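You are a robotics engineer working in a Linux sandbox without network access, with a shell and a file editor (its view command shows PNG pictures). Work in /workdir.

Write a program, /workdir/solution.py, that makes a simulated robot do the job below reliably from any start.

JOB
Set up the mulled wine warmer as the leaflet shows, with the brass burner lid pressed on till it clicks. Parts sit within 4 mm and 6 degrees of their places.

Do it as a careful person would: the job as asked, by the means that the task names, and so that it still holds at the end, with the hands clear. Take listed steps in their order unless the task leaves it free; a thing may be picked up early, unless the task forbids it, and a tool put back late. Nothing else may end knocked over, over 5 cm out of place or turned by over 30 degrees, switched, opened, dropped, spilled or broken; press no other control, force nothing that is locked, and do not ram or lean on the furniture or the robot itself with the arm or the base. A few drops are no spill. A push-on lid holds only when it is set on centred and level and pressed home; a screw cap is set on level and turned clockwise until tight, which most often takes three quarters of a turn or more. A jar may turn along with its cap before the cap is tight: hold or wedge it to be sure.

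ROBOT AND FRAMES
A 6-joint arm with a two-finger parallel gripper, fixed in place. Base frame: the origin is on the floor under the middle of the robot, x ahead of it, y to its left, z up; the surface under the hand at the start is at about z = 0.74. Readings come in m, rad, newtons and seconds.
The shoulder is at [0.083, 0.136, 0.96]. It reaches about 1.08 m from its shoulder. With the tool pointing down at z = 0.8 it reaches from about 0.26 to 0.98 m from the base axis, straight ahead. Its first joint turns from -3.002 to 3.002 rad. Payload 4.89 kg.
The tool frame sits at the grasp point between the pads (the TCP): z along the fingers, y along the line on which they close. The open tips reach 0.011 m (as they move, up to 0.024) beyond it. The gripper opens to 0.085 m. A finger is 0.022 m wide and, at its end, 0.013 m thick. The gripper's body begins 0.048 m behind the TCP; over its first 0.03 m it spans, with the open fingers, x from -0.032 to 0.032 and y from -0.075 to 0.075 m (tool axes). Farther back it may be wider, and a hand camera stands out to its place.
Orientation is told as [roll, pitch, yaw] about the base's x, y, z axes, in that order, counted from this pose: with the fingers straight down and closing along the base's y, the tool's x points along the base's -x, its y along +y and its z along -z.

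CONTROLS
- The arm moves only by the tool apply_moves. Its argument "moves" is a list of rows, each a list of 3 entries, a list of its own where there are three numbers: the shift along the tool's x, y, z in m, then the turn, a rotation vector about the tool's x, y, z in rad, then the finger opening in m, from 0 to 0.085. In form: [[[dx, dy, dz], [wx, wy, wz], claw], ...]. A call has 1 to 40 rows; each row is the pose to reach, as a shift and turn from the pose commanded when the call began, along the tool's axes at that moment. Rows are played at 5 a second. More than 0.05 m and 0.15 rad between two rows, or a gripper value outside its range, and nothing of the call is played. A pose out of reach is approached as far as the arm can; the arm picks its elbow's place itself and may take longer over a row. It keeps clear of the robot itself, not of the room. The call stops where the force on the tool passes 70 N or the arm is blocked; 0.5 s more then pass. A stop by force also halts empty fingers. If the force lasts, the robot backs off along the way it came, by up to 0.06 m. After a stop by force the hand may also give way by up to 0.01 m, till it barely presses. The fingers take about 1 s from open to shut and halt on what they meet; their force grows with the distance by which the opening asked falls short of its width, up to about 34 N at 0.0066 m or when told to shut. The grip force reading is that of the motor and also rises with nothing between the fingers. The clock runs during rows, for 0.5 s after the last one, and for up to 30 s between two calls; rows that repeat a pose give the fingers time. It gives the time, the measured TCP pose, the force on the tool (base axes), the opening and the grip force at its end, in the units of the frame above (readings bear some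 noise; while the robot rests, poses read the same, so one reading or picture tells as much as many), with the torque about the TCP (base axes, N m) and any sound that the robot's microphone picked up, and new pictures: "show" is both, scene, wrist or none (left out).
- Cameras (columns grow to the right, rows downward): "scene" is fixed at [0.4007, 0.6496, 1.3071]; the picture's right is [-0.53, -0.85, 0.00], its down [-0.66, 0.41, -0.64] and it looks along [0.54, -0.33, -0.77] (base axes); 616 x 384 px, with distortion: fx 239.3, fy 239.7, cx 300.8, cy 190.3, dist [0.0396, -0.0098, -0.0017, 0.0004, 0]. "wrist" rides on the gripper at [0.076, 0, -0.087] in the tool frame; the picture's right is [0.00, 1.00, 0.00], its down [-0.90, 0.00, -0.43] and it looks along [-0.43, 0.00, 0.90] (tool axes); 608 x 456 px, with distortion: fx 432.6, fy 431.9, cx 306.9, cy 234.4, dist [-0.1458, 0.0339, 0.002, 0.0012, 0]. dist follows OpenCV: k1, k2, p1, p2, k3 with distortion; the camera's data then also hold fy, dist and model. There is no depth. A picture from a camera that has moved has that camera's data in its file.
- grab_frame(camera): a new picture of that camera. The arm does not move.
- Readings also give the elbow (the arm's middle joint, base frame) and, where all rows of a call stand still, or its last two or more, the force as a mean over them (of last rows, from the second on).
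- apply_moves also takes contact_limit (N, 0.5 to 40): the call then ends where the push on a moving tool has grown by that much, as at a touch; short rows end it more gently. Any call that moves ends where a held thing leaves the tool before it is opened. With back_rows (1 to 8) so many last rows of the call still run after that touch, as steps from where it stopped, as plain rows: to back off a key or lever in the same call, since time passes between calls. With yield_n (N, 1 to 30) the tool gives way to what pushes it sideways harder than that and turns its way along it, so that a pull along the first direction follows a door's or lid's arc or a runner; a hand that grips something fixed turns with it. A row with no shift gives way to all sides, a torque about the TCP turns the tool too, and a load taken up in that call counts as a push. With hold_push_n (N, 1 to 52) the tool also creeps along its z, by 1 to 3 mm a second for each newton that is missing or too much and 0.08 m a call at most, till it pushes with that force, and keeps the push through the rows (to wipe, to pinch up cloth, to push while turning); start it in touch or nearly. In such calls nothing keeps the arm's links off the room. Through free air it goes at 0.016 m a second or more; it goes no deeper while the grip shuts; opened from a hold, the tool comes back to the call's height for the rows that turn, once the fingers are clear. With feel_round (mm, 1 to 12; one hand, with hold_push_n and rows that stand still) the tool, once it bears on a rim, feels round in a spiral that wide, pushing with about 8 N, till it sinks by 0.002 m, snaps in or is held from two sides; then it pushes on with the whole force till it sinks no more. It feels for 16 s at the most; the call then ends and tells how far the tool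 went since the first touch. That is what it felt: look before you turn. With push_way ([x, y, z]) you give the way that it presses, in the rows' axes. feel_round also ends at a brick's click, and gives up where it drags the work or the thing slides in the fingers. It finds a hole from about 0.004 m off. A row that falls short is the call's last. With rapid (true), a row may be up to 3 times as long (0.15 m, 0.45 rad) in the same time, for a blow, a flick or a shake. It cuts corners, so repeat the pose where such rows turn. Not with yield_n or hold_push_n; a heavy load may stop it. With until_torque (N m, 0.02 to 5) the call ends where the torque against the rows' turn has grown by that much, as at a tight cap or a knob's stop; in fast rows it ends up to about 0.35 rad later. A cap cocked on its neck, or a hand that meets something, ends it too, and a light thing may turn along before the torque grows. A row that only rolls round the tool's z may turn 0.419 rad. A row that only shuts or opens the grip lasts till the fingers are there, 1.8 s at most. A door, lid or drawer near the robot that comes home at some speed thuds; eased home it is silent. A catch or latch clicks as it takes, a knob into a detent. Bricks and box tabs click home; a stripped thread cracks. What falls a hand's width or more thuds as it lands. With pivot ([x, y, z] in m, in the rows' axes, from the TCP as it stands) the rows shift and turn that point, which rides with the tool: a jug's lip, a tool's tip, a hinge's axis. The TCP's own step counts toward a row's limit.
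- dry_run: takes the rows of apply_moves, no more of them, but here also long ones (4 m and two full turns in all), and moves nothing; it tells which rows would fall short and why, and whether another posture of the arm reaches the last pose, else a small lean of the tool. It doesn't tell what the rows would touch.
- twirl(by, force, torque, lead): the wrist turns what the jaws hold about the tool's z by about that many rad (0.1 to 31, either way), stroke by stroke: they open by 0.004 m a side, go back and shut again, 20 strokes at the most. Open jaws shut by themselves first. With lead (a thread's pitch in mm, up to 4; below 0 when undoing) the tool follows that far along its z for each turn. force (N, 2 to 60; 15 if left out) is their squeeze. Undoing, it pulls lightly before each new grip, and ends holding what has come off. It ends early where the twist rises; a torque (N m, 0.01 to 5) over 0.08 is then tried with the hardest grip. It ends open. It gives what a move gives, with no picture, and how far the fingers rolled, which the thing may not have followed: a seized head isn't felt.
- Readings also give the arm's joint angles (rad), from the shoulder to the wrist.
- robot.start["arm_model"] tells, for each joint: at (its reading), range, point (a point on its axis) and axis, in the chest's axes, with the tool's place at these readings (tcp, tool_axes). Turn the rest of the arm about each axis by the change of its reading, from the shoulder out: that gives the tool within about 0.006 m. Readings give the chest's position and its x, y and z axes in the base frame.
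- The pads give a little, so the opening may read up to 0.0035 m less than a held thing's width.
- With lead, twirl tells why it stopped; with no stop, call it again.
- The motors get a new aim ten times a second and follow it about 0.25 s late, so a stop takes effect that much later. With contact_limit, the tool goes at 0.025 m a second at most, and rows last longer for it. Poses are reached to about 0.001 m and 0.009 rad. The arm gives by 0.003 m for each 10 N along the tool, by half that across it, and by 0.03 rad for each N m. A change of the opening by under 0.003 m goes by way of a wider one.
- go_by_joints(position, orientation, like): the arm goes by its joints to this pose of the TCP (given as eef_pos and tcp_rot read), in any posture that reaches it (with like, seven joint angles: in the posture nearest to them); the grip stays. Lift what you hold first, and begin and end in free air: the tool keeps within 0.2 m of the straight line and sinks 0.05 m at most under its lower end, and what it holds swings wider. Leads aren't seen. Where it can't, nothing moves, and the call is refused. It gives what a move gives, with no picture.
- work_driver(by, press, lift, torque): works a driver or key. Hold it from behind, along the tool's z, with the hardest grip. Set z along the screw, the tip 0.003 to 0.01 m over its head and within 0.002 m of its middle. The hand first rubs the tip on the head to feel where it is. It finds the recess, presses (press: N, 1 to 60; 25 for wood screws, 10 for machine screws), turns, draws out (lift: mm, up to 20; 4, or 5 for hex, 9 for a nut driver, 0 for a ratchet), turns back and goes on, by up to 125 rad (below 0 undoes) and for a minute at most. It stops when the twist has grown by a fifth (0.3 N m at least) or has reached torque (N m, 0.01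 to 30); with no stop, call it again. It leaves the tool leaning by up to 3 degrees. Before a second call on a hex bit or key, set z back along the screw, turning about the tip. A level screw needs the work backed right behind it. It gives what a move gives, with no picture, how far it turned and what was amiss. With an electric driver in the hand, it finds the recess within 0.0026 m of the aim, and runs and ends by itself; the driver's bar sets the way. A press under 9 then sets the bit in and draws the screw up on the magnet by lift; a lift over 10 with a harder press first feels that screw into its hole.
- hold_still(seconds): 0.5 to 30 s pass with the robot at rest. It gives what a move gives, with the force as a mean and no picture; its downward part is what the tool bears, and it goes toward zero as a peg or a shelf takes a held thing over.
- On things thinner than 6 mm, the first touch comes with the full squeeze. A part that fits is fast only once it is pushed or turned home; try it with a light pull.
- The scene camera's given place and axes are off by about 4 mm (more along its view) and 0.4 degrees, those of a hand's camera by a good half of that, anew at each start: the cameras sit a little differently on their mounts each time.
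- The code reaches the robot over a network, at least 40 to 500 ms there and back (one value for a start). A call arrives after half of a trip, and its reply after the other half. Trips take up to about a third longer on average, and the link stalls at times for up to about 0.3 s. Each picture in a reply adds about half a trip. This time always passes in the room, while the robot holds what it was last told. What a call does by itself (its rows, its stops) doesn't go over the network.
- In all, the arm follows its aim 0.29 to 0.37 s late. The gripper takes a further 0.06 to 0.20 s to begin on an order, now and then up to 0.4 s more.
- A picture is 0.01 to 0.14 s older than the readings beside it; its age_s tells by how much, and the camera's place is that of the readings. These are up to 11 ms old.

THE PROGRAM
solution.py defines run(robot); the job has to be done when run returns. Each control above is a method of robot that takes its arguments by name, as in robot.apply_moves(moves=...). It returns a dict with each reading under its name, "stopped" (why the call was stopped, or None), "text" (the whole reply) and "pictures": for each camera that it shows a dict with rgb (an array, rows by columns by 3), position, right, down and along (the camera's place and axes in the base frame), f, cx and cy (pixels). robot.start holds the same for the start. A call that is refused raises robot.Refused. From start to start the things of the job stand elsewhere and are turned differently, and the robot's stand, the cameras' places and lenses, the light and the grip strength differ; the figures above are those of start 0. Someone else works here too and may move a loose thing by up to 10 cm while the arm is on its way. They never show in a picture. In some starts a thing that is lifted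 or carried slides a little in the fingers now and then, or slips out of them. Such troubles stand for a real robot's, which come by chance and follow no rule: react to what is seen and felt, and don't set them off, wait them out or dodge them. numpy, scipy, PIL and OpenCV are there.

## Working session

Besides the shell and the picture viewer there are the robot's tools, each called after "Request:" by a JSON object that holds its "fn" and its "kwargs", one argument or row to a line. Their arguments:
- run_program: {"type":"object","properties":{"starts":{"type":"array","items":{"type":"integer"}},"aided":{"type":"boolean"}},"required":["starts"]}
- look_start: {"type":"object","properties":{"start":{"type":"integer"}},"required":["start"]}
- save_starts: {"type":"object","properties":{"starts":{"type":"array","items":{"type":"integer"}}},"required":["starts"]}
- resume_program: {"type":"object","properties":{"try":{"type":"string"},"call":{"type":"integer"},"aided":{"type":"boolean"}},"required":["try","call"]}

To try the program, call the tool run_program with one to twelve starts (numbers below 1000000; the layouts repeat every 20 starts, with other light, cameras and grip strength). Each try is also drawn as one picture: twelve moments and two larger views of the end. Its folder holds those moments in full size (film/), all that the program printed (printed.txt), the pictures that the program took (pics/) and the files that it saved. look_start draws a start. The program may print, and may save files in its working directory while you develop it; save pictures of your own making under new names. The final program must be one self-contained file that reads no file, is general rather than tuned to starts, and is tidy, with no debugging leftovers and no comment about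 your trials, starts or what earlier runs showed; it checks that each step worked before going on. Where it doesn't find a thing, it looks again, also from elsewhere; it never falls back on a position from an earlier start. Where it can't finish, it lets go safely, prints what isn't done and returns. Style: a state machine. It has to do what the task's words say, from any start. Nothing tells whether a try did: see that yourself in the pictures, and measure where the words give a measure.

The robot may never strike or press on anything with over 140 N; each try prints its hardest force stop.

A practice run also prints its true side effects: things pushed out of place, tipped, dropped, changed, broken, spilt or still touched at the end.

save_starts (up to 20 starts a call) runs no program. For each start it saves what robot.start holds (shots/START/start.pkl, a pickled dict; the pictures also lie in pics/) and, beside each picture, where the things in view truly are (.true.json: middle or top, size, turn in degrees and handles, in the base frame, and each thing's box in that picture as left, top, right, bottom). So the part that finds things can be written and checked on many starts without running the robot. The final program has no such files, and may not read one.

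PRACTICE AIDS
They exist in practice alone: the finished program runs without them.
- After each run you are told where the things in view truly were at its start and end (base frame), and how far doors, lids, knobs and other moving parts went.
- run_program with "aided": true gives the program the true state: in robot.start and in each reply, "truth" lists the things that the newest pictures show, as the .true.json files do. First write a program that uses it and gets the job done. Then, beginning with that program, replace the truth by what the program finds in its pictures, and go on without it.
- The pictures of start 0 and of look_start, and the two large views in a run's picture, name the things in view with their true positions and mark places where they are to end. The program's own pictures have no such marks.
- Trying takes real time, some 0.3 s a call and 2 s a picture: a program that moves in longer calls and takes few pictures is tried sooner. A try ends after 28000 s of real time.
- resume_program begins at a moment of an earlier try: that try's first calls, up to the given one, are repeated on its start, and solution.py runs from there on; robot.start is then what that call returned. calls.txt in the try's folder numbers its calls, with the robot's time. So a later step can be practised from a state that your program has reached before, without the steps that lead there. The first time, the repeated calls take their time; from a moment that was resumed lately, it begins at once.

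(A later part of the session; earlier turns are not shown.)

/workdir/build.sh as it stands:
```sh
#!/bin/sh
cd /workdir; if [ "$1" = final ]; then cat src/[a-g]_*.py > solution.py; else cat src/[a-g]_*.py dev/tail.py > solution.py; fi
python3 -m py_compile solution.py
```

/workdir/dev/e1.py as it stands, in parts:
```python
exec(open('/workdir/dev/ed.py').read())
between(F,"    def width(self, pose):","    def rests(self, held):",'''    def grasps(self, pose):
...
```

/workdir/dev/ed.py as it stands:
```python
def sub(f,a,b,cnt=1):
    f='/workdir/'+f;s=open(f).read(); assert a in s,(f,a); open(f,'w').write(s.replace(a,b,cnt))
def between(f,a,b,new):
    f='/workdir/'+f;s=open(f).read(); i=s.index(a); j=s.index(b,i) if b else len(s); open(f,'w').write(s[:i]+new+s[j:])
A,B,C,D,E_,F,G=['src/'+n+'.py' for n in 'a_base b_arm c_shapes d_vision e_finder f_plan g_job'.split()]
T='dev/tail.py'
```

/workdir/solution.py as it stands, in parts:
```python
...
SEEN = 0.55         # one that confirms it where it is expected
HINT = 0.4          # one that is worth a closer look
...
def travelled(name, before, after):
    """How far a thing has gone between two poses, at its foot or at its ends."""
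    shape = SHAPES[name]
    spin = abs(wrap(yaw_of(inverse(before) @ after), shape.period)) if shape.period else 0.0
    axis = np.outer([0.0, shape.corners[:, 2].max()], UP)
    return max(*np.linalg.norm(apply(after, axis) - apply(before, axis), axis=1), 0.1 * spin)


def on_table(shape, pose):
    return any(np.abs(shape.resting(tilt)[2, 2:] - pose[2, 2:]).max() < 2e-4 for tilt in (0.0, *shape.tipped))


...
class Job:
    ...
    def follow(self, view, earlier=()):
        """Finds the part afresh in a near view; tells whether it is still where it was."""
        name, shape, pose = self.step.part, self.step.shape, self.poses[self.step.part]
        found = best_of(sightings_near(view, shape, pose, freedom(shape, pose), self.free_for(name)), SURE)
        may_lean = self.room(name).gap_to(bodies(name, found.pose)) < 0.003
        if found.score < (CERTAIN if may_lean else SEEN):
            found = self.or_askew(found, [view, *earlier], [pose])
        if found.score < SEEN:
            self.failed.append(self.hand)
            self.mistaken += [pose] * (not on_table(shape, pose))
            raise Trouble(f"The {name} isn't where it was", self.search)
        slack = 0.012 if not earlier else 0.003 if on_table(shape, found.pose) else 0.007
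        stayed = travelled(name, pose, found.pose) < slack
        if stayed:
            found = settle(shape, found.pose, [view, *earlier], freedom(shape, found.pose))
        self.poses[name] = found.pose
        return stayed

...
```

```bash
cd /workdir; J=/tmp/bash_jobs.1000/2c974dc7b86a; for i in $(seq 1 100); do [ -f $J/rc ] && break; sleep 5; done; cat $J/rc; sed -n '/OLD/,$p' $J/stdout; cmp /tmp/d_new.py src/d_vision.py && echo "src has the new version"; grep -c glare solution.py src/d_vision.py
```

```text
0
OLD
1101 leaf 0.56/0.00 stan 0.20/0.00 kett 0.61/0.00 cup 0.46/0.00 lid 0.81/0.00 bask 0.54/0.28 loaf 0.72/0.33 crad 0.60/0.33
449 leaf 0.84/0.00 stan 0.77/0.40 kett 0.64/0.32 cup 0.64/0.00 lid 0.86/0.21 bask 0.77/0.28 loaf 0.95/0.48 crad 0.88/0.35
449 leaf 0.75/0.00 stan 0.76/0.38 kett 0.62/0.00 cup 0.63/0.00 lid 0.86/0.00 bask 0.76/0.27 loaf 0.96/0.45 crad 0.87/0.38
1106 leaf 0.74/0.00 stan 0.83/0.47 kett 0.73/0.00 cup 0.88/0.00 lid 0.91/0.00 bask 0.73/0.22 loaf 0.94/0.57 crad 0.77/0.33
445 leaf 0.83/0.00 stan 0.81/0.00 kett 0.56/0.32 cup 0.80/0.00 lid 0.92/0.00 bask 0.78/0.32 loaf 0.99/0.48 crad 0.82/0.35
473 leaf 0.80/0.00 stan 0.84/0.38 kett 0.74/0.00 cup 0.71/0.00 lid 0.78/0.00 bask 0.67/0.00 loaf 0.76/0.56 crad 0.62/0.00
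471 leaf 0.79/0.00 stan 0.80/0.35 kett 0.70/0.00 cup 0.73/0.00 lid 0.81/0.17 bask 0.79/0.00 loaf 0.90/0.44 crad 0.72/0.38
1047 leaf 0.86/0.00 stan 0.86/0.35 kett 0.78/0.00 cup 0.60/0.00 lid 0.92/0.00 bask 0.71/0.27 loaf 0.97/0.40 crad 0.78/0.42
1079 leaf 0.72/0.00 stan 0.81/0.32 kett 0.66/0.34 cup 0.72/0.00 lid 0.83/0.00 bask 0.53/0.17 loaf 0.66/0.44 crad 0.59/0.34
1106 leaf 0.79/0.00 stan 0.83/0.38 kett 0.68/0.00 cup 0.85/0.34 lid 0.88/0.00 bask 0.71/0.25 loaf 0.96/0.53 crad 0.76/0.35
445 leaf 0.79/0.00 stan 0.76/0.36 kett 0.48/0.00 cup 0.78/0.00 lid 0.92/0.00 bask 0.72/0.29 loaf 0.97/0.43 crad 0.82/0.00
473 leaf 0.63/0.00 stan 0.83/0.35 kett 0.74/0.00 cup 0.46/0.00 lid 0.78/0.00 bask 0.66/0.00 loaf 0.61/0.56 crad 0.41/0.39
471 leaf 0.74/0.00 stan 0.80/0.40 kett 0.68/0.00 cup 0.57/0.00 lid 0.34/0.24 bask 0.59/0.24 loaf 0.52/0.45 crad 0.71/0.38
1047 leaf 0.80/0.00 stan 0.86/0.43 kett 0.77/0.00 cup 0.59/0.00 lid 0.91/0.00 bask 0.71/0.00 loaf 0.95/0.42 crad 0.78/0.43
1079 leaf 0.64/0.00 stan 0.66/0.21 kett 0.66/0.00 cup 0.38/0.00 lid 0.86/0.00 bask 0.52/0.30 loaf 0.62/0.39 crad 0.58/0.34
src has the new version
solution.py:6
src/d_vision.py:6
```

```bash
cd /workdir && ./build.sh final && awk 'length>120{print FILENAME": "FNR}' solution.py; cp solution.py final_v9.py; rm -rf src_v9; cp -r src src_v9; diff final_v7.py final_v9.py
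```

```text
526c526,527
<         self.noise = max(0.5, np.median(self.steepness[(self.blocked == 0) & (self.rgb.min(2) < 250)]))
---
>         self.glare = cv2.erode(self.rgb.min(2), np.ones((3, 3), np.uint8)) > 247
>         self.noise = max(0.5, np.median(np.where(self.glare, 1.0, self.steepness)[self.blocked == 0]))
581c582
<         """For each pixel, from 0 to 1, how much it has this colour."""
---
>         """For each pixel, from 0 to 1, how much it has this colour; glare bleaches a colour and shifts its hue."""
588c589,590
<             light = ramp(value, 0.42, 0.58)
---
>             bleached = ramp(rgb.max(2), 245, 253) * ramp(saturation, 0.04, 0.1)
>             light = ramp(value - 0.25 * ramp(self.glare.mean(), 0.1, 0.5), 0.42, 0.58)
598c600,601
<                 blue=ramp(saturation, 0.1, 0.25) * ramp(abs(hue - 205), 35, 20) * ramp(value, 0.2, 0.35),
---
>                 blue=np.maximum(ramp(saturation, 0.1, 0.25) * ramp(abs(hue - 205), 35, 20) * ramp(value, 0.2, 0.35),
>                                 bleached * ramp(abs(hue - 195), 28, 20)),
600c603
<                 brass=tinted * ramp(abs(hue - 46), 16, 10),
---
>                 brass=np.maximum(tinted * ramp(abs(hue - 46), 16, 10), bleached * ramp(abs(hue - 52), 26, 18)),
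841c844
<     With colours, the share is less for wrong ones; close up, glare makes them useless.
---
>     An edge that is lost in glare counts half. With colours, the share is less for wrong ones, except close up.
844c847
<     seen = view.index(pixels)[2]
---
>     rows, columns, seen = view.index(pixels)
849c852,853
<     edges = (found * ramp(abs(offset), 1.6 * slack, 0.7 * slack)).mean()
---
>     weights = np.where(view.glare[rows, columns][seen], 0.5, 1.0)
>     edges = np.average(found * ramp(abs(offset), 1.6 * slack, 0.7 * slack), weights=weights)
```

Request:
{"fn": "run_program", "kwargs": {
  "starts": [1101,449,416,378],
  "aided": false
}}

```text
start 1101: the program ran to its end; ended at 519 s after 330 calls; force stops 0; side effects: none; picture: runs/058_start1101/film.png
truly, at the start (base frame, m): iron warmer stand middle [0.675, 0.204, 0.825], turned 5.0 degrees; fuel cup middle [0.5, -0.049, 0.757], turned -176.0 degrees; copper kettle middle [0.632, 0.425, 0.784], turned -146.0 degrees; spice basket middle [0.694, -0.223, 0.769], turned 88.0 degrees; sugar cradle middle [0.73, 0.01, 0.748], turned -73.0 degrees; sugar loaf middle [0.78, -0.228, 0.791], turned 175.0 degrees; brass burner lid middle [0.615, -0.189, 0.751], turned -120.0 degrees
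truly, at the end (base frame, m): iron warmer stand middle [0.675, 0.204, 0.825], turned 5.0 degrees; fuel cup middle [0.674, 0.204, 0.767], turned -63.0 degrees; copper kettle middle [0.674, 0.205, 0.857], turned -175.0 degrees; spice basket middle [0.674, 0.205, 0.846], turned 124.0 degrees; sugar cradle middle [0.674, 0.203, 0.902], turned 5.0 degrees; sugar loaf middle [0.674, 0.203, 0.947], turned -151.0 degrees; brass burner lid middle [0.674, 0.204, 0.789], turned -134.0 degrees; leaflet middle [0.925, 0.092, 0.873], turned -87.0 degrees
The cup isn't where it was.
The cup isn't where it was.
The cup has moved.
The cup isn't where it was.
The cup isn't where it was.
The mulled wine warmer is set up.

start 449: the program ran to its end; ended at 359 s after 234 calls; force stops 0; side effects: none; picture: runs/058_start449/film.png
truly, at the start (base frame, m): iron warmer stand middle [0.551, -0.411, 0.825], turned 126.0 degrees; fuel cup middle [0.382, -0.425, 0.757], turned -40.0 degrees; copper kettle middle [0.774, -0.317, 0.784], turned -141.0 degrees; spice basket middle [0.37, -0.851, 0.769], turned -162.0 degrees; sugar cradle middle [0.424, -0.649, 0.748], turned -118.0 degrees; sugar loaf middle [0.353, -0.572, 0.791], turned -12.0 degrees; brass burner lid middle [0.472, -0.766, 0.751], turned -36.0 degrees
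truly, at the end (base frame, m): iron warmer stand middle [0.551, -0.411, 0.825], turned 126.0 degrees; fuel cup middle [0.551, -0.411, 0.767], turned 24.0 degrees; copper kettle middle [0.551, -0.41, 0.857], turned 126.0 degrees; spice basket middle [0.551, -0.411, 0.846], turned -139.0 degrees; sugar cradle middle [0.551, -0.411, 0.902], turned -55.0 degrees; sugar loaf middle [0.551, -0.411, 0.947], turned 9.0 degrees; leaflet middle [0.795, -0.623, 0.873], turned -131.0 degrees
The mulled wine warmer is set up.

start 416: the program ran to its end; ended at 736 s after 441 calls; force stops 0; side effects: none; picture: runs/058_start416/film.png
truly, at the start (base frame, m): iron warmer stand middle [0.531, 0.23, 0.825], turned -59.0 degrees; fuel cup middle [0.469, 0.064, 0.757], turned -118.0 degrees; copper kettle middle [0.691, 0.563, 0.784], turned 101.0 degrees; spice basket middle [0.698, 0.074, 0.769], turned 72.0 degrees; sugar cradle middle [0.696, 0.227, 0.748], turned -80.0 degrees; sugar loaf middle [0.445, -0.048, 0.791], turned 106.0 degrees; brass burner lid middle [0.615, -0.101, 0.751], turned 36.0 degrees; brass stop sleeve middle [0.415, 0.865, 0.751], turned -90.0 degrees
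truly, at the end (base frame, m): iron warmer stand middle [0.531, 0.23, 0.825], turned -59.0 degrees; fuel cup middle [0.53, 0.23, 0.767], turned -89.0 degrees; copper kettle middle [0.531, 0.229, 0.857], turned 120.0 degrees; spice basket middle [0.531, 0.228, 0.846], turned 99.0 degrees; sugar cradle middle [0.531, 0.23, 0.902], turned -59.0 degrees; sugar loaf middle [0.531, 0.23, 0.947], turned 146.0 degrees
The lid isn't between the fingers.
The lid has moved.
The basket slipped out of the fingers.
The basket slipped out of the fingers.
The basket was set down for a new hold.
The basket slipped out of the fingers.
The cradle slipped out of the fingers.
The cradle slipped out of the fingers.
The mulled wine warmer is set up.

start 378: the program ran to its end; ended at 370 s after 231 calls; force stops 0; side effects: none; picture: runs/058_start378/film.png
truly, at the start (base frame, m): iron warmer stand middle [0.346, -0.419, 0.825], turned 151.0 degrees; fuel cup middle [0.457, -0.612, 0.757], turned 2.0 degrees; copper kettle middle [0.66, -0.259, 0.784], turned -67.0 degrees; spice basket middle [0.194, -0.664, 0.769], turned 160.0 degrees; sugar cradle middle [0.534, -0.489, 0.748], turned -129.0 degrees; sugar loaf middle [0.287, -0.795, 0.791], turned -106.0 degrees; brass burner lid middle [0.325, -0.613, 0.751], turned 174.0 degrees
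truly, at the end (base frame, m): iron warmer stand middle [0.346, -0.419, 0.825], turned 151.0 degrees; copper kettle middle [0.345, -0.418, 0.857], turned -29.0 degrees; spice basket middle [0.346, -0.418, 0.846], turned 180.0 degrees; sugar cradle middle [0.346, -0.42, 0.902], turned -29.0 degrees; sugar loaf middle [0.346, -0.42, 0.947], turned -87.0 degrees
The mulled wine warmer is set up.
```

```bash
cd /workdir && python3 - <<'E'
exec(open('/workdir/dev/ed.py').read())
sub(G,"""        if found.score < SEEN:
            self.failed.append(self.hand)
            self.mistaken +=""","""        worth_a_nearer_look = not earlier and on_table(shape, pose) and travelled(name, pose, found.pose) < 0.003
        if found.score < (HINT if worth_a_nearer_look else SEEN):
            self.failed.append(self.hand)
            self.mistaken +=""")
E
./build.sh final && awk 'length>120{print FILENAME": "FNR}' solution.py; cp solution.py final_v10.py; rm -rf src_v10; cp -r src src_v10; diff final_v9.py final_v10.py
```

```text
1530c1530,1531
<         if found.score < SEEN:
---
>         worth_a_nearer_look = not earlier and on_table(shape, pose) and travelled(name, pose, found.pose) < 0.003
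>         if found.score < (HINT if worth_a_nearer_look else SEEN):
```

Request:
{"fn": "run_program", "kwargs": {
  "starts": [1101,500,501,502,503,504,505,506,507,508,509],
  "aided": false
}}

```text
start 1101: the program ran to its end; ended at 873 s after 449 calls; force stops 0; side effects: none; picture: runs/059_start1101/film.png
truly, at the start (base frame, m): iron warmer stand middle [0.675, 0.204, 0.825], turned 5.0 degrees; fuel cup middle [0.5, -0.049, 0.757], turned -176.0 degrees; copper kettle middle [0.632, 0.425, 0.784], turned -146.0 degrees; spice basket middle [0.694, -0.223, 0.769], turned 88.0 degrees; sugar cradle middle [0.73, 0.01, 0.748], turned -73.0 degrees; sugar loaf middle [0.78, -0.228, 0.791], turned 175.0 degrees; brass burner lid middle [0.615, -0.189, 0.751], turned -120.0 degrees
truly, at the end (base frame, m): iron warmer stand middle [0.675, 0.204, 0.825], turned 5.0 degrees; fuel cup middle [0.676, 0.204, 0.767], turned -75.0 degrees; copper kettle middle [0.674, 0.204, 0.857], turned -175.0 degrees; spice basket middle [0.673, 0.203, 0.846], turned 127.0 degrees; sugar cradle middle [0.676, 0.203, 0.902], turned 5.0 degrees; sugar loaf middle [0.676, 0.202, 0.947], turned -158.0 degrees; brass burner lid middle [0.676, 0.204, 0.789], turned -116.0 degrees; leaflet middle [0.925, 0.092, 0.873], turned -87.0 degrees
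The cup isn't where it was.
The cup isn't where it was.
The cup isn't where it was.
The lid isn't between the fingers.
The lid has moved.
The cradle isn't seen in its place.
The cradle isn't where it was.
The cradle was set down for a new hold.
The cradle isn't where it was.
The mulled wine warmer is set up.

start 500: the program ran to its end; ended at 362 s after 237 calls; force stops 0; side effects: none; picture: runs/059_start500/film.png
truly, at the start (base frame, m): iron warmer stand middle [0.527, 0.148, 0.825], turned 91.0 degrees; fuel cup middle [0.633, -0.074, 0.757], turned 119.0 degrees; copper kettle middle [0.571, 0.544, 0.784], turned 140.0 degrees; spice basket middle [0.543, 0.0, 0.769], turned 68.0 degrees; sugar cradle middle [0.69, -0.226, 0.748], turned -43.0 degrees; sugar loaf middle [0.713, 0.119, 0.791], turned -86.0 degrees; brass burner lid middle [0.399, 0.03, 0.751], turned 148.0 degrees
truly, at the end (base frame, m): iron warmer stand middle [0.527, 0.148, 0.825], turned 91.0 degrees; fuel cup middle [0.526, 0.148, 0.767], turned 177.0 degrees; copper kettle middle [0.527, 0.148, 0.857], turned 91.0 degrees; spice basket middle [0.526, 0.148, 0.846], turned 127.0 degrees; sugar cradle middle [0.527, 0.149, 0.902], turned 91.0 degrees; sugar loaf middle [0.527, 0.149, 0.947], turned -85.0 degrees
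The mulled wine warmer is set up.

start 501: the program ran to its end; ended at 442 s after 257 calls; force stops 0; side effects: none; picture: runs/059_start501/film.png
truly, at the start (base frame, m): iron warmer stand middle [0.675, 0.204, 0.825], turned 5.0 degrees; fuel cup middle [0.5, -0.049, 0.757], turned -176.0 degrees; copper kettle middle [0.632, 0.425, 0.784], turned -146.0 degrees; spice basket middle [0.694, -0.223, 0.769], turned 88.0 degrees; sugar cradle middle [0.73, 0.01, 0.748], turned -73.0 degrees; sugar loaf middle [0.78, -0.228, 0.791], turned 175.0 degrees; brass burner lid middle [0.615, -0.189, 0.751], turned -120.0 degrees; leaflet middle [0.925, 0.092, 0.873], turned -87.0 degrees
truly, at the end (base frame, m): iron warmer stand middle [0.675, 0.204, 0.825], turned 5.0 degrees; copper kettle middle [0.674, 0.205, 0.857], turned -175.0 degrees; spice basket middle [0.674, 0.205, 0.846], turned 123.0 degrees; sugar cradle middle [0.675, 0.205, 0.902], turned 5.0 degrees; sugar loaf middle [0.676, 0.206, 0.947], turned -150.0 degrees; leaflet middle [0.925, 0.092, 0.873], turned -87.0 degrees
The cup has moved.
The mulled wine warmer is set up.

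start 502: the program ran to its end; ended at 503 s after 297 calls; force stops 0; side effects: none; picture: runs/059_start502/film.png
truly, at the start (base frame, m): iron warmer stand middle [0.461, -0.315, 0.825], turned -70.0 degrees; fuel cup middle [0.532, -0.521, 0.757], turned -125.0 degrees; copper kettle middle [0.714, -0.185, 0.784], turned 172.0 degrees; spice basket middle [0.299, -0.653, 0.769], turned -130.0 degrees; sugar cradle middle [0.43, -0.813, 0.748], turned 128.0 degrees; sugar loaf middle [0.451, -0.547, 0.791], turned -126.0 degrees; brass burner lid middle [0.349, -0.422, 0.751], turned 143.0 degrees
truly, at the end (base frame, m): iron warmer stand middle [0.461, -0.315, 0.825], turned -70.0 degrees; copper kettle middle [0.46, -0.315, 0.857], turned 110.0 degrees; spice basket middle [0.459, -0.315, 0.846], turned -107.0 degrees; sugar cradle middle [0.461, -0.315, 0.902], turned 110.0 degrees; sugar loaf middle [0.462, -0.315, 0.947], turned -122.0 degrees
The cup slipped out of the fingers.
The kettle slipped out of the fingers.
The mulled wine warmer is set up.

start 503: the program ran to its end; ended at 539 s after 266 calls; force stops 0; side effects: none; picture: runs/059_start503/film.png
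truly, at the start (base frame, m): iron warmer stand middle [0.78, -0.106, 0.825], turned 23.0 degrees; fuel cup middle [0.608, -0.47, 0.757], turned -48.0 degrees; copper kettle middle [0.932, -0.203, 0.784], turned -137.0 degrees; spice basket middle [0.42, -0.52, 0.769], turned -175.0 degrees; sugar cradle middle [0.549, -0.268, 0.748], turned 54.0 degrees; sugar loaf middle [0.622, -0.58, 0.791], turned 50.0 degrees; brass burner lid middle [0.772, -0.337, 0.751], turned -82.0 degrees
truly, at the end (base frame, m): iron warmer stand middle [0.78, -0.106, 0.825], turned 23.0 degrees; fuel cup middle [0.78, -0.106, 0.767], turned -26.0 degrees; copper kettle middle [0.78, -0.108, 0.857], turned -157.0 degrees; spice basket middle [0.78, -0.107, 0.846], turned -126.0 degrees; sugar cradle middle [0.779, -0.108, 0.902], turned -157.0 degrees; sugar loaf middle [0.78, -0.108, 0.947], turned 80.0 degrees; brass burner lid middle [0.78, -0.106, 0.789], turned -97.0 degrees
The basket slipped out of the fingers.
The mulled wine warmer is set up.

start 504: the program ran to its end; ended at 380 s after 248 calls; force stops 0; side effects: none; picture: runs/059_start504/film.png
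truly, at the start (base frame, m): iron warmer stand middle [0.532, -0.439, 0.825], turned -149.0 degrees; fuel cup middle [0.356, -0.4, 0.757], turned -93.0 degrees; copper kettle middle [0.718, -0.223, 0.784], turned 87.0 degrees; spice basket middle [0.205, -0.44, 0.769], turned -16.0 degrees; sugar cradle middle [0.318, -0.592, 0.748], turned -146.0 degrees; sugar loaf middle [0.533, -0.816, 0.791], turned 83.0 degrees; brass burner lid middle [0.241, -0.761, 0.751], turned 84.0 degrees
truly, at the end (base frame, m): iron warmer stand middle [0.532, -0.439, 0.825], turned -149.0 degrees; copper kettle middle [0.532, -0.44, 0.857], turned 30.0 degrees; spice basket middle [0.532, -0.44, 0.846], turned 47.0 degrees; sugar cradle middle [0.531, -0.44, 0.902], turned 30.0 degrees; sugar loaf middle [0.532, -0.44, 0.947], turned 32.0 degrees; leaflet middle [0.766, -0.647, 0.873], turned -146.0 degrees
The mulled wine warmer is set up.

start 505: the program ran to its end; ended at 457 s after 263 calls; force stops 0; side effects: none; picture: runs/059_start505/film.png
truly, at the start (base frame, m): iron warmer stand middle [0.291, -0.568, 0.825], turned -65.0 degrees; fuel cup middle [0.11, -0.388, 0.757], turned 154.0 degrees; copper kettle middle [0.56, -0.489, 0.784], turned -139.0 degrees; spice basket middle [0.099, -0.747, 0.769], turned 27.0 degrees; sugar cradle middle [0.025, -0.633, 0.748], turned 157.0 degrees; sugar loaf middle [-0.123, -0.765, 0.791], turned -18.0 degrees; brass burner lid middle [0.057, -0.504, 0.751], turned 77.0 degrees
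truly, at the end (base frame, m): iron warmer stand middle [0.291, -0.568, 0.825], turned -65.0 degrees; copper kettle middle [0.291, -0.568, 0.857], turned -66.0 degrees; spice basket middle [0.292, -0.568, 0.846], turned 46.0 degrees; sugar cradle middle [0.291, -0.567, 0.902], turned 115.0 degrees; sugar loaf middle [0.292, -0.567, 0.947], turned 22.0 degrees
The mulled wine warmer is set up.

start 506: the program ran to its end; ended at 435 s after 241 calls; force stops 0; side effects: none; picture: runs/059_start506/film.png
truly, at the start (base frame, m): iron warmer stand middle [0.542, -0.333, 0.825], turned -39.0 degrees; fuel cup middle [0.386, -0.435, 0.757], turned -47.0 degrees; copper kettle middle [0.768, -0.193, 0.784], turned 66.0 degrees; spice basket middle [0.314, -0.497, 0.769], turned -136.0 degrees; sugar cradle middle [0.315, -0.627, 0.748], turned 37.0 degrees; sugar loaf middle [0.568, -0.534, 0.791], turned -27.0 degrees; brass burner lid middle [0.469, -0.659, 0.751], turned 141.0 degrees
truly, at the end (base frame, m): iron warmer stand middle [0.542, -0.333, 0.825], turned -39.0 degrees; fuel cup middle [0.542, -0.333, 0.767], turned -155.0 degrees; copper kettle middle [0.542, -0.332, 0.857], turned 141.0 degrees; spice basket middle [0.542, -0.331, 0.846], turned -103.0 degrees; sugar cradle middle [0.543, -0.333, 0.902], turned 141.0 degrees; sugar loaf middle [0.543, -0.333, 0.947], turned -17.0 degrees; leaflet middle [0.813, -0.536, 0.873], turned -136.0 degrees
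The cup has moved.
The mulled wine warmer is set up.

start 507: the program ran to its end; ended at 403 s after 241 calls; force stops 0; side effects: none; picture: runs/059_start507/film.png
truly, at the start (base frame, m): iron warmer stand middle [0.599, -0.244, 0.825], turned 70.0 degrees; fuel cup middle [0.405, -0.305, 0.757], turned -54.0 degrees; copper kettle middle [0.845, -0.135, 0.784], turned 112.0 degrees; spice basket middle [0.504, -0.611, 0.769], turned -162.0 degrees; sugar cradle middle [0.603, -0.509, 0.748], turned -168.0 degrees; sugar loaf middle [0.483, -0.709, 0.791], turned 50.0 degrees; brass burner lid middle [0.263, -0.465, 0.751], turned 55.0 degrees
truly, at the end (base frame, m): iron warmer stand middle [0.599, -0.244, 0.825], turned 70.0 degrees; copper kettle middle [0.599, -0.243, 0.857], turned 70.0 degrees; spice basket middle [0.597, -0.244, 0.846], turned -159.0 degrees; sugar cradle middle [0.599, -0.244, 0.902], turned 70.0 degrees; sugar loaf middle [0.599, -0.244, 0.947], turned 86.0 degrees
The mulled wine warmer is set up.

start 508: the program ran to its end; ended at 668 s after 356 calls; force stops 0; side effects: none; picture: runs/059_start508/film.png
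truly, at the start (base frame, m): iron warmer stand middle [0.51, -0.363, 0.825], turned 142.0 degrees; fuel cup middle [0.463, -0.659, 0.757], turned 148.0 degrees; copper kettle middle [0.807, -0.331, 0.784], turned 34.0 degrees; spice basket middle [0.523, -0.727, 0.769], turned 101.0 degrees; sugar cradle middle [0.6, -0.545, 0.748], turned -105.0 degrees; sugar loaf middle [0.588, -0.775, 0.791], turned -93.0 degrees; brass burner lid middle [0.347, -0.563, 0.751], turned -138.0 degrees
truly, at the end (base frame, m): iron warmer stand middle [0.51, -0.363, 0.825], turned 142.0 degrees; fuel cup middle [0.51, -0.364, 0.767], turned 139.0 degrees; copper kettle middle [0.511, -0.363, 0.857], turned -38.0 degrees; spice basket middle [0.511, -0.363, 0.846], turned 111.0 degrees; sugar cradle middle [0.511, -0.363, 0.902], turned -38.0 degrees; sugar loaf middle [0.511, -0.363, 0.947], turned -87.0 degrees
The cup slipped out of the fingers.
The lid slipped out of the fingers.
The kettle slipped out of the fingers.
The kettle was set down for a new hold.
The mulled wine warmer is set up.

start 509: the program ran to its end; ended at 441 s after 247 calls; force stops 0; side effects: none; picture: runs/059_start509/film.png
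truly, at the start (base frame, m): iron warmer stand middle [0.552, -0.411, 0.825], turned 126.0 degrees; fuel cup middle [0.382, -0.425, 0.757], turned -40.0 degrees; copper kettle middle [0.774, -0.317, 0.784], turned -141.0 degrees; spice basket middle [0.37, -0.85, 0.769], turned -162.0 degrees; sugar cradle middle [0.424, -0.649, 0.748], turned -118.0 degrees; sugar loaf middle [0.354, -0.572, 0.791], turned -12.0 degrees; brass burner lid middle [0.472, -0.766, 0.751], turned -36.0 degrees
truly, at the end (base frame, m): iron warmer stand middle [0.552, -0.411, 0.825], turned 126.0 degrees; copper kettle middle [0.551, -0.41, 0.857], turned 126.0 degrees; spice basket middle [0.552, -0.41, 0.846], turned -140.0 degrees; sugar cradle middle [0.551, -0.41, 0.902], turned -54.0 degrees; sugar loaf middle [0.551, -0.411, 0.947], turned 9.0 degrees; leaflet middle [0.796, -0.623, 0.873], turned -131.0 degrees
The mulled wine warmer is set up.
```

```bash
cd /workdir && cmp solution.py final_v10.py && cmp solution.py runs/059_start509/solution.py && echo same; grep -nE "open\(|imwrite|truth|pickle|import os|sleep|TODO|debug|induced" solution.py; grep -n "print(" solution.py
```

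```text
same
1278:                print(f"{trouble}.")
1883:        print("The mulled wine warmer is set up.")
1892:            print(f"{trouble}.")
1897:        print("Not done: " + "; ".join(step.task for step in STEPS[len(self.built):]) + ".")
```

View /workdir/runs/059_start508/film.png

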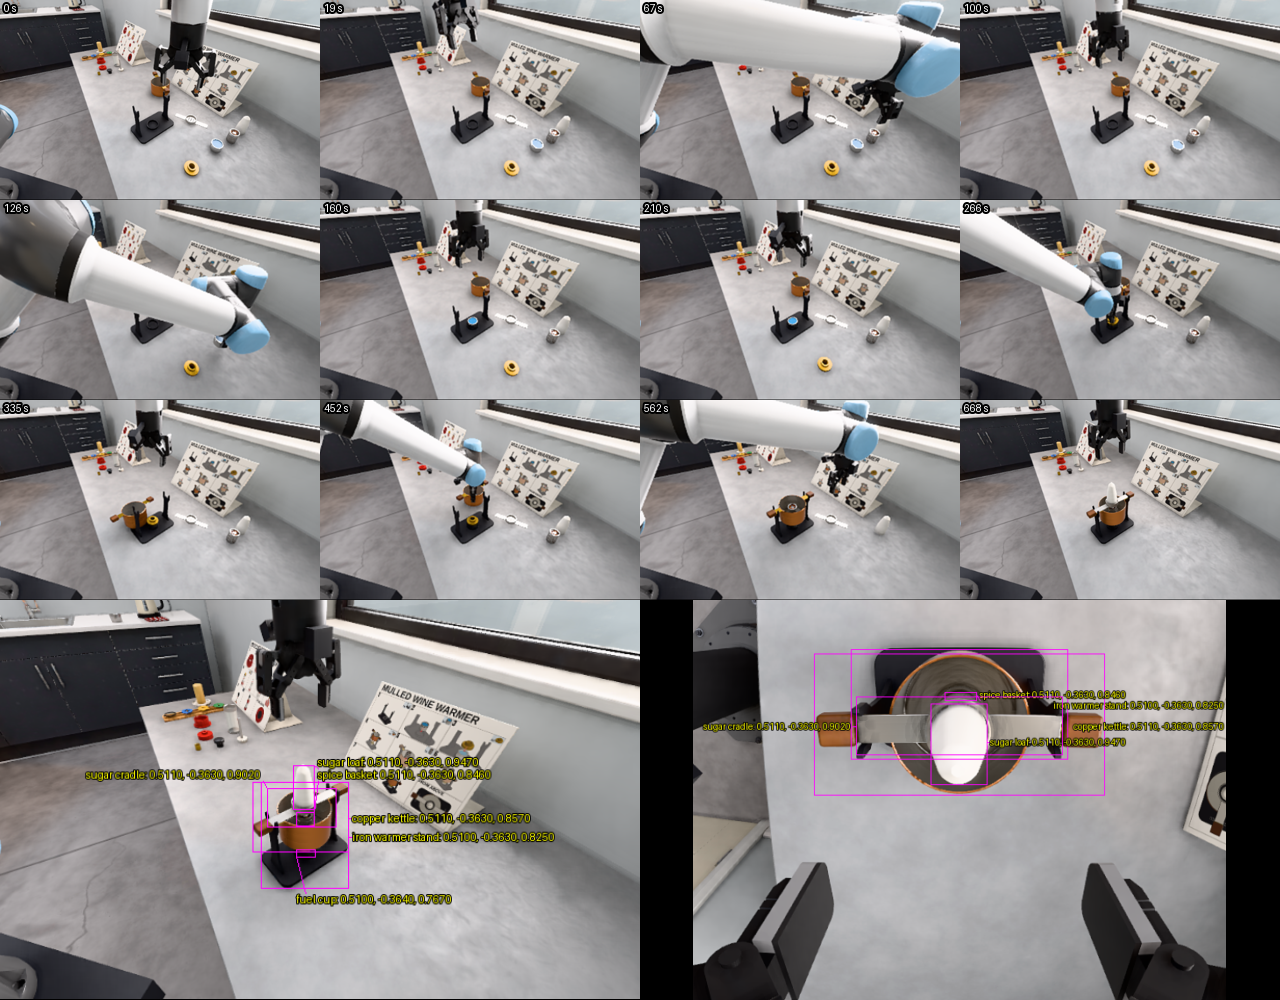

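Request:
{"fn": "run_program", "kwargs": {
  "starts": [510,511,512,513,514,515,516,517,518,519],
  "aided": false
}}

```text
start 510: the program ran to its end; ended at 402 s after 254 calls; force stops 0; side effects: none; picture: runs/060_start510/film.png
truly, at the start (base frame, m): iron warmer stand middle [0.481, -0.387, 0.825], turned 129.0 degrees; fuel cup middle [0.349, -0.563, 0.757], turned 142.0 degrees; copper kettle middle [0.739, -0.286, 0.784], turned -142.0 degrees; spice basket middle [0.489, -0.581, 0.769], turned 64.0 degrees; sugar cradle middle [0.253, -0.521, 0.748], turned 46.0 degrees; sugar loaf middle [0.619, -0.522, 0.791], turned -16.0 degrees; brass burner lid middle [0.286, -0.688, 0.751], turned 9.0 degrees
truly, at the end (base frame, m): iron warmer stand middle [0.481, -0.387, 0.825], turned 129.0 degrees; copper kettle middle [0.481, -0.387, 0.857], turned -52.0 degrees; spice basket middle [0.482, -0.387, 0.846], turned 76.0 degrees; sugar cradle middle [0.482, -0.387, 0.902], turned 129.0 degrees; sugar loaf middle [0.482, -0.387, 0.947], turned -81.0 degrees
The kettle has moved.
The kettle has moved.
The kettle has moved.
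The mulled wine warmer is set up.

start 511: the program ran to its end; ended at 600 s after 345 calls; force stops 0; side effects: none; picture: runs/060_start511/film.png
truly, at the start (base frame, m): iron warmer stand middle [0.5, -0.247, 0.825], turned 154.0 degrees; fuel cup middle [0.709, -0.248, 0.757], turned 58.0 degrees; copper kettle middle [0.778, -0.076, 0.784], turned -2.0 degrees; spice basket middle [0.405, -0.375, 0.769], turned 105.0 degrees; sugar cradle middle [0.439, -0.617, 0.748], turned -106.0 degrees; sugar loaf middle [0.542, -0.48, 0.791], turned -33.0 degrees; brass burner lid middle [0.672, -0.343, 0.751], turned -91.0 degrees
truly, at the end (base frame, m): iron warmer stand middle [0.5, -0.247, 0.825], turned 154.0 degrees; fuel cup middle [0.5, -0.246, 0.767], turned 14.0 degrees; copper kettle middle [0.501, -0.248, 0.857], turned -26.0 degrees; spice basket middle [0.499, -0.248, 0.846], turned 128.0 degrees; sugar cradle middle [0.5, -0.247, 0.902], turned -26.0 degrees; sugar loaf middle [0.499, -0.248, 0.947], turned -15.0 degrees
The basket slipped out of the fingers.
The mulled wine warmer is set up.

start 512: the program ran to its end; ended at 511 s after 299 calls; force stops 0; side effects: none; picture: runs/060_start512/film.png
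truly, at the start (base frame, m): iron warmer stand middle [0.596, 0.26, 0.825], turned -87.0 degrees; fuel cup middle [0.532, -0.082, 0.757], turned -64.0 degrees; copper kettle middle [0.55, 0.494, 0.784], turned 9.0 degrees; spice basket middle [0.646, -0.128, 0.769], turned -76.0 degrees; sugar cradle middle [0.44, 0.084, 0.748], turned -179.0 degrees; sugar loaf middle [0.636, 0.064, 0.791], turned 166.0 degrees; brass burner lid middle [0.472, 0.193, 0.751], turned 39.0 degrees
truly, at the end (base frame, m): iron warmer stand middle [0.596, 0.26, 0.825], turned -87.0 degrees; fuel cup middle [0.596, 0.26, 0.767], turned 19.0 degrees; copper kettle middle [0.596, 0.26, 0.857], turned -87.0 degrees; spice basket middle [0.596, 0.26, 0.846], turned -1.0 degrees; sugar cradle middle [0.595, 0.26, 0.902], turned -87.0 degrees; sugar loaf middle [0.596, 0.261, 0.947], turned -158.0 degrees; brass burner lid middle [0.596, 0.26, 0.789], turned 79.0 degrees; leaflet middle [0.93, 0.202, 0.873], turned -88.0 degrees
The basket slipped out of the fingers.
The loaf slipped out of the fingers.
The mulled wine warmer is set up.

start 513: the program ran to its end; ended at 482 s after 295 calls; force stops 0; side effects: none; picture: runs/060_start513/film.png
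truly, at the start (base frame, m): iron warmer stand middle [0.546, -0.286, 0.825], turned 139.0 degrees; fuel cup middle [0.764, -0.372, 0.757], turned 25.0 degrees; copper kettle middle [1.011, -0.195, 0.784], turned -32.0 degrees; spice basket middle [0.438, -0.658, 0.769], turned 172.0 degrees; sugar cradle middle [0.647, -0.485, 0.748], turned -89.0 degrees; sugar loaf middle [0.39, -0.582, 0.791], turned -119.0 degrees; brass burner lid middle [0.359, -0.402, 0.751], turned -141.0 degrees
truly, at the end (base frame, m): iron warmer stand middle [0.546, -0.286, 0.825], turned 139.0 degrees; copper kettle middle [0.547, -0.286, 0.857], turned -41.0 degrees; spice basket middle [0.546, -0.286, 0.846], turned -148.0 degrees; sugar cradle middle [0.548, -0.286, 0.902], turned -41.0 degrees; sugar loaf middle [0.549, -0.287, 0.947], turned -84.0 degrees
The cup isn't between the fingers.
The cup has moved.
The basket slipped out of the fingers.
The mulled wine warmer is set up.

start 514: the program ran to its end; ended at 468 s after 302 calls; force stops 0; side effects: none; picture: runs/060_start514/film.png
truly, at the start (base frame, m): iron warmer stand middle [0.47, -0.342, 0.825], turned 133.0 degrees; fuel cup middle [0.278, -0.586, 0.757], turned -168.0 degrees; copper kettle middle [0.69, -0.204, 0.784], turned 145.0 degrees; spice basket middle [0.432, -0.704, 0.769], turned 139.0 degrees; sugar cradle middle [0.449, -0.566, 0.748], turned -31.0 degrees; sugar loaf middle [0.336, -0.731, 0.791], turned 37.0 degrees; brass burner lid middle [0.556, -0.805, 0.751], turned 24.0 degrees
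truly, at the end (base frame, m): iron warmer stand middle [0.47, -0.342, 0.825], turned 133.0 degrees; copper kettle middle [0.47, -0.342, 0.857], turned 134.0 degrees; spice basket middle [0.47, -0.341, 0.846], turned 115.0 degrees; sugar cradle middle [0.471, -0.343, 0.902], turned -47.0 degrees; sugar loaf middle [0.471, -0.343, 0.947], turned 52.0 degrees
The lid needs another hold.
The lid was set down for a new hold.
The fingers didn't get round the cradle.
The cradle has moved.
The mulled wine warmer is set up.

start 515: the program ran to its end; ended at 416 s after 251 calls; force stops 0; side effects: none; picture: runs/060_start515/film.png
truly, at the start (base frame, m): iron warmer stand middle [0.474, 0.075, 0.825], turned 97.0 degrees; fuel cup middle [0.77, -0.22, 0.757], turned 55.0 degrees; copper kettle middle [0.621, 0.311, 0.784], turned -12.0 degrees; spice basket middle [0.506, -0.259, 0.769], turned 95.0 degrees; sugar cradle middle [0.626, -0.051, 0.748], turned 83.0 degrees; sugar loaf middle [0.653, -0.229, 0.791], turned -6.0 degrees; brass burner lid middle [0.457, -0.119, 0.751], turned -125.0 degrees
truly, at the end (base frame, m): iron warmer stand middle [0.474, 0.075, 0.825], turned 97.0 degrees; fuel cup middle [0.474, 0.075, 0.767], turned 50.0 degrees; copper kettle middle [0.474, 0.074, 0.857], turned -83.0 degrees; spice basket middle [0.474, 0.075, 0.846], turned 113.0 degrees; sugar cradle middle [0.474, 0.073, 0.902], turned 97.0 degrees; sugar loaf middle [0.473, 0.072, 0.947], turned 13.0 degrees
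The lid isn't between the fingers.
The lid has moved.
The mulled wine warmer is set up.

start 516: the program ran to its end; ended at 1557 s after 687 calls; force stops 0; side effects: none; picture: runs/060_start516/film.png
truly, at the start (base frame, m): iron warmer stand middle [0.531, 0.23, 0.825], turned -59.0 degrees; fuel cup middle [0.469, 0.064, 0.757], turned -118.0 degrees; copper kettle middle [0.691, 0.563, 0.784], turned 101.0 degrees; spice basket middle [0.698, 0.074, 0.769], turned 72.0 degrees; sugar cradle middle [0.696, 0.227, 0.748], turned -80.0 degrees; sugar loaf middle [0.445, -0.048, 0.791], turned 106.0 degrees; brass burner lid middle [0.615, -0.101, 0.751], turned 36.0 degrees
truly, at the end (base frame, m): iron warmer stand middle [0.53, 0.231, 0.825], turned -59.0 degrees; fuel cup middle [0.531, 0.232, 0.767], turned -69.0 degrees; copper kettle middle [0.53, 0.231, 0.857], turned 121.0 degrees; spice basket middle [0.531, 0.232, 0.846], turned 178.0 degrees; sugar cradle middle [0.53, 0.23, 0.902], turned -59.0 degrees; sugar loaf middle [0.53, 0.23, 0.947], turned 143.0 degrees
The cup isn't where it was.
The cup slipped out of the fingers.
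The kettle has moved.
The kettle has moved.
The basket slipped out of the fingers.
The basket slipped out of the fingers.
The basket isn't where it was.
The basket has moved.
The basket was set down for a new hold.
The basket was set down for a new hold.
The basket slipped out of the fingers.
The basket was set down for a new hold.
The mulled wine warmer is set up.

start 517: the program ran to its end; ended at 424 s after 244 calls; force stops 0; side effects: none; picture: runs/060_start517/film.png
truly, at the start (base frame, m): iron warmer stand middle [0.541, 0.097, 0.825], turned -140.0 degrees; fuel cup middle [0.735, 0.014, 0.757], turned -89.0 degrees; copper kettle middle [0.663, 0.419, 0.784], turned -163.0 degrees; spice basket middle [0.607, -0.166, 0.769], turned 119.0 degrees; sugar cradle middle [0.72, -0.332, 0.748], turned -44.0 degrees; sugar loaf middle [0.77, -0.074, 0.791], turned 14.0 degrees; brass burner lid middle [0.482, -0.077, 0.751], turned 71.0 degrees; leaflet middle [0.917, 0.147, 0.873], turned -91.0 degrees
truly, at the end (base frame, m): iron warmer stand middle [0.541, 0.097, 0.825], turned -140.0 degrees; fuel cup middle [0.541, 0.097, 0.767], turned -65.0 degrees; copper kettle middle [0.541, 0.096, 0.857], turned -140.0 degrees; spice basket middle [0.541, 0.097, 0.846], turned 148.0 degrees; sugar cradle middle [0.541, 0.096, 0.902], turned 40.0 degrees; sugar loaf middle [0.541, 0.096, 0.947], turned 22.0 degrees; brass burner lid middle [0.541, 0.097, 0.789], turned 92.0 degrees
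The mulled wine warmer is set up.

start 518: the program ran to its end; ended at 388 s after 256 calls; force stops 0; side effects: none; picture: runs/060_start518/film.png
truly, at the start (base frame, m): iron warmer stand middle [0.346, -0.419, 0.825], turned 151.0 degrees; fuel cup middle [0.457, -0.612, 0.757], turned 2.0 degrees; copper kettle middle [0.66, -0.259, 0.784], turned -67.0 degrees; spice basket middle [0.194, -0.664, 0.769], turned 160.0 degrees; sugar cradle middle [0.534, -0.489, 0.748], turned -129.0 degrees; sugar loaf middle [0.287, -0.795, 0.791], turned -106.0 degrees; brass burner lid middle [0.325, -0.613, 0.751], turned 174.0 degrees
truly, at the end (base frame, m): iron warmer stand middle [0.346, -0.419, 0.825], turned 151.0 degrees; copper kettle middle [0.346, -0.419, 0.857], turned -29.0 degrees; spice basket middle [0.346, -0.419, 0.846], turned 176.0 degrees; sugar cradle middle [0.346, -0.42, 0.902], turned -29.0 degrees; sugar loaf middle [0.345, -0.42, 0.947], turned -92.0 degrees
The cup isn't between the fingers.
The cup has moved.
The mulled wine warmer is set up.

start 519: the program ran to its end; ended at 399 s after 244 calls; force stops 0; side effects: none; picture: runs/060_start519/film.png
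truly, at the start (base frame, m): iron warmer stand middle [0.498, 0.246, 0.825], turned -145.0 degrees; fuel cup middle [0.703, 0.32, 0.757], turned -131.0 degrees; copper kettle middle [0.579, 0.481, 0.784], turned -13.0 degrees; spice basket middle [0.621, 0.03, 0.769], turned 156.0 degrees; sugar cradle middle [0.647, -0.107, 0.748], turned 85.0 degrees; sugar loaf middle [0.707, 0.171, 0.791], turned 141.0 degrees; brass burner lid middle [0.698, 0.088, 0.751], turned -74.0 degrees; brass stop sleeve middle [0.415, 0.815, 0.751], turned -90.0 degrees; palm knob middle [0.495, 0.8, 0.757], turned 0.0 degrees
truly, at the end (base frame, m): iron warmer stand middle [0.499, 0.246, 0.825], turned -145.0 degrees; copper kettle middle [0.498, 0.246, 0.857], turned 35.0 degrees; spice basket middle [0.498, 0.246, 0.846], turned -175.0 degrees; sugar cradle middle [0.498, 0.244, 0.902], turned -145.0 degrees; sugar loaf middle [0.498, 0.244, 0.947], turned 150.0 degrees
The mulled wine warmer is set up.
```

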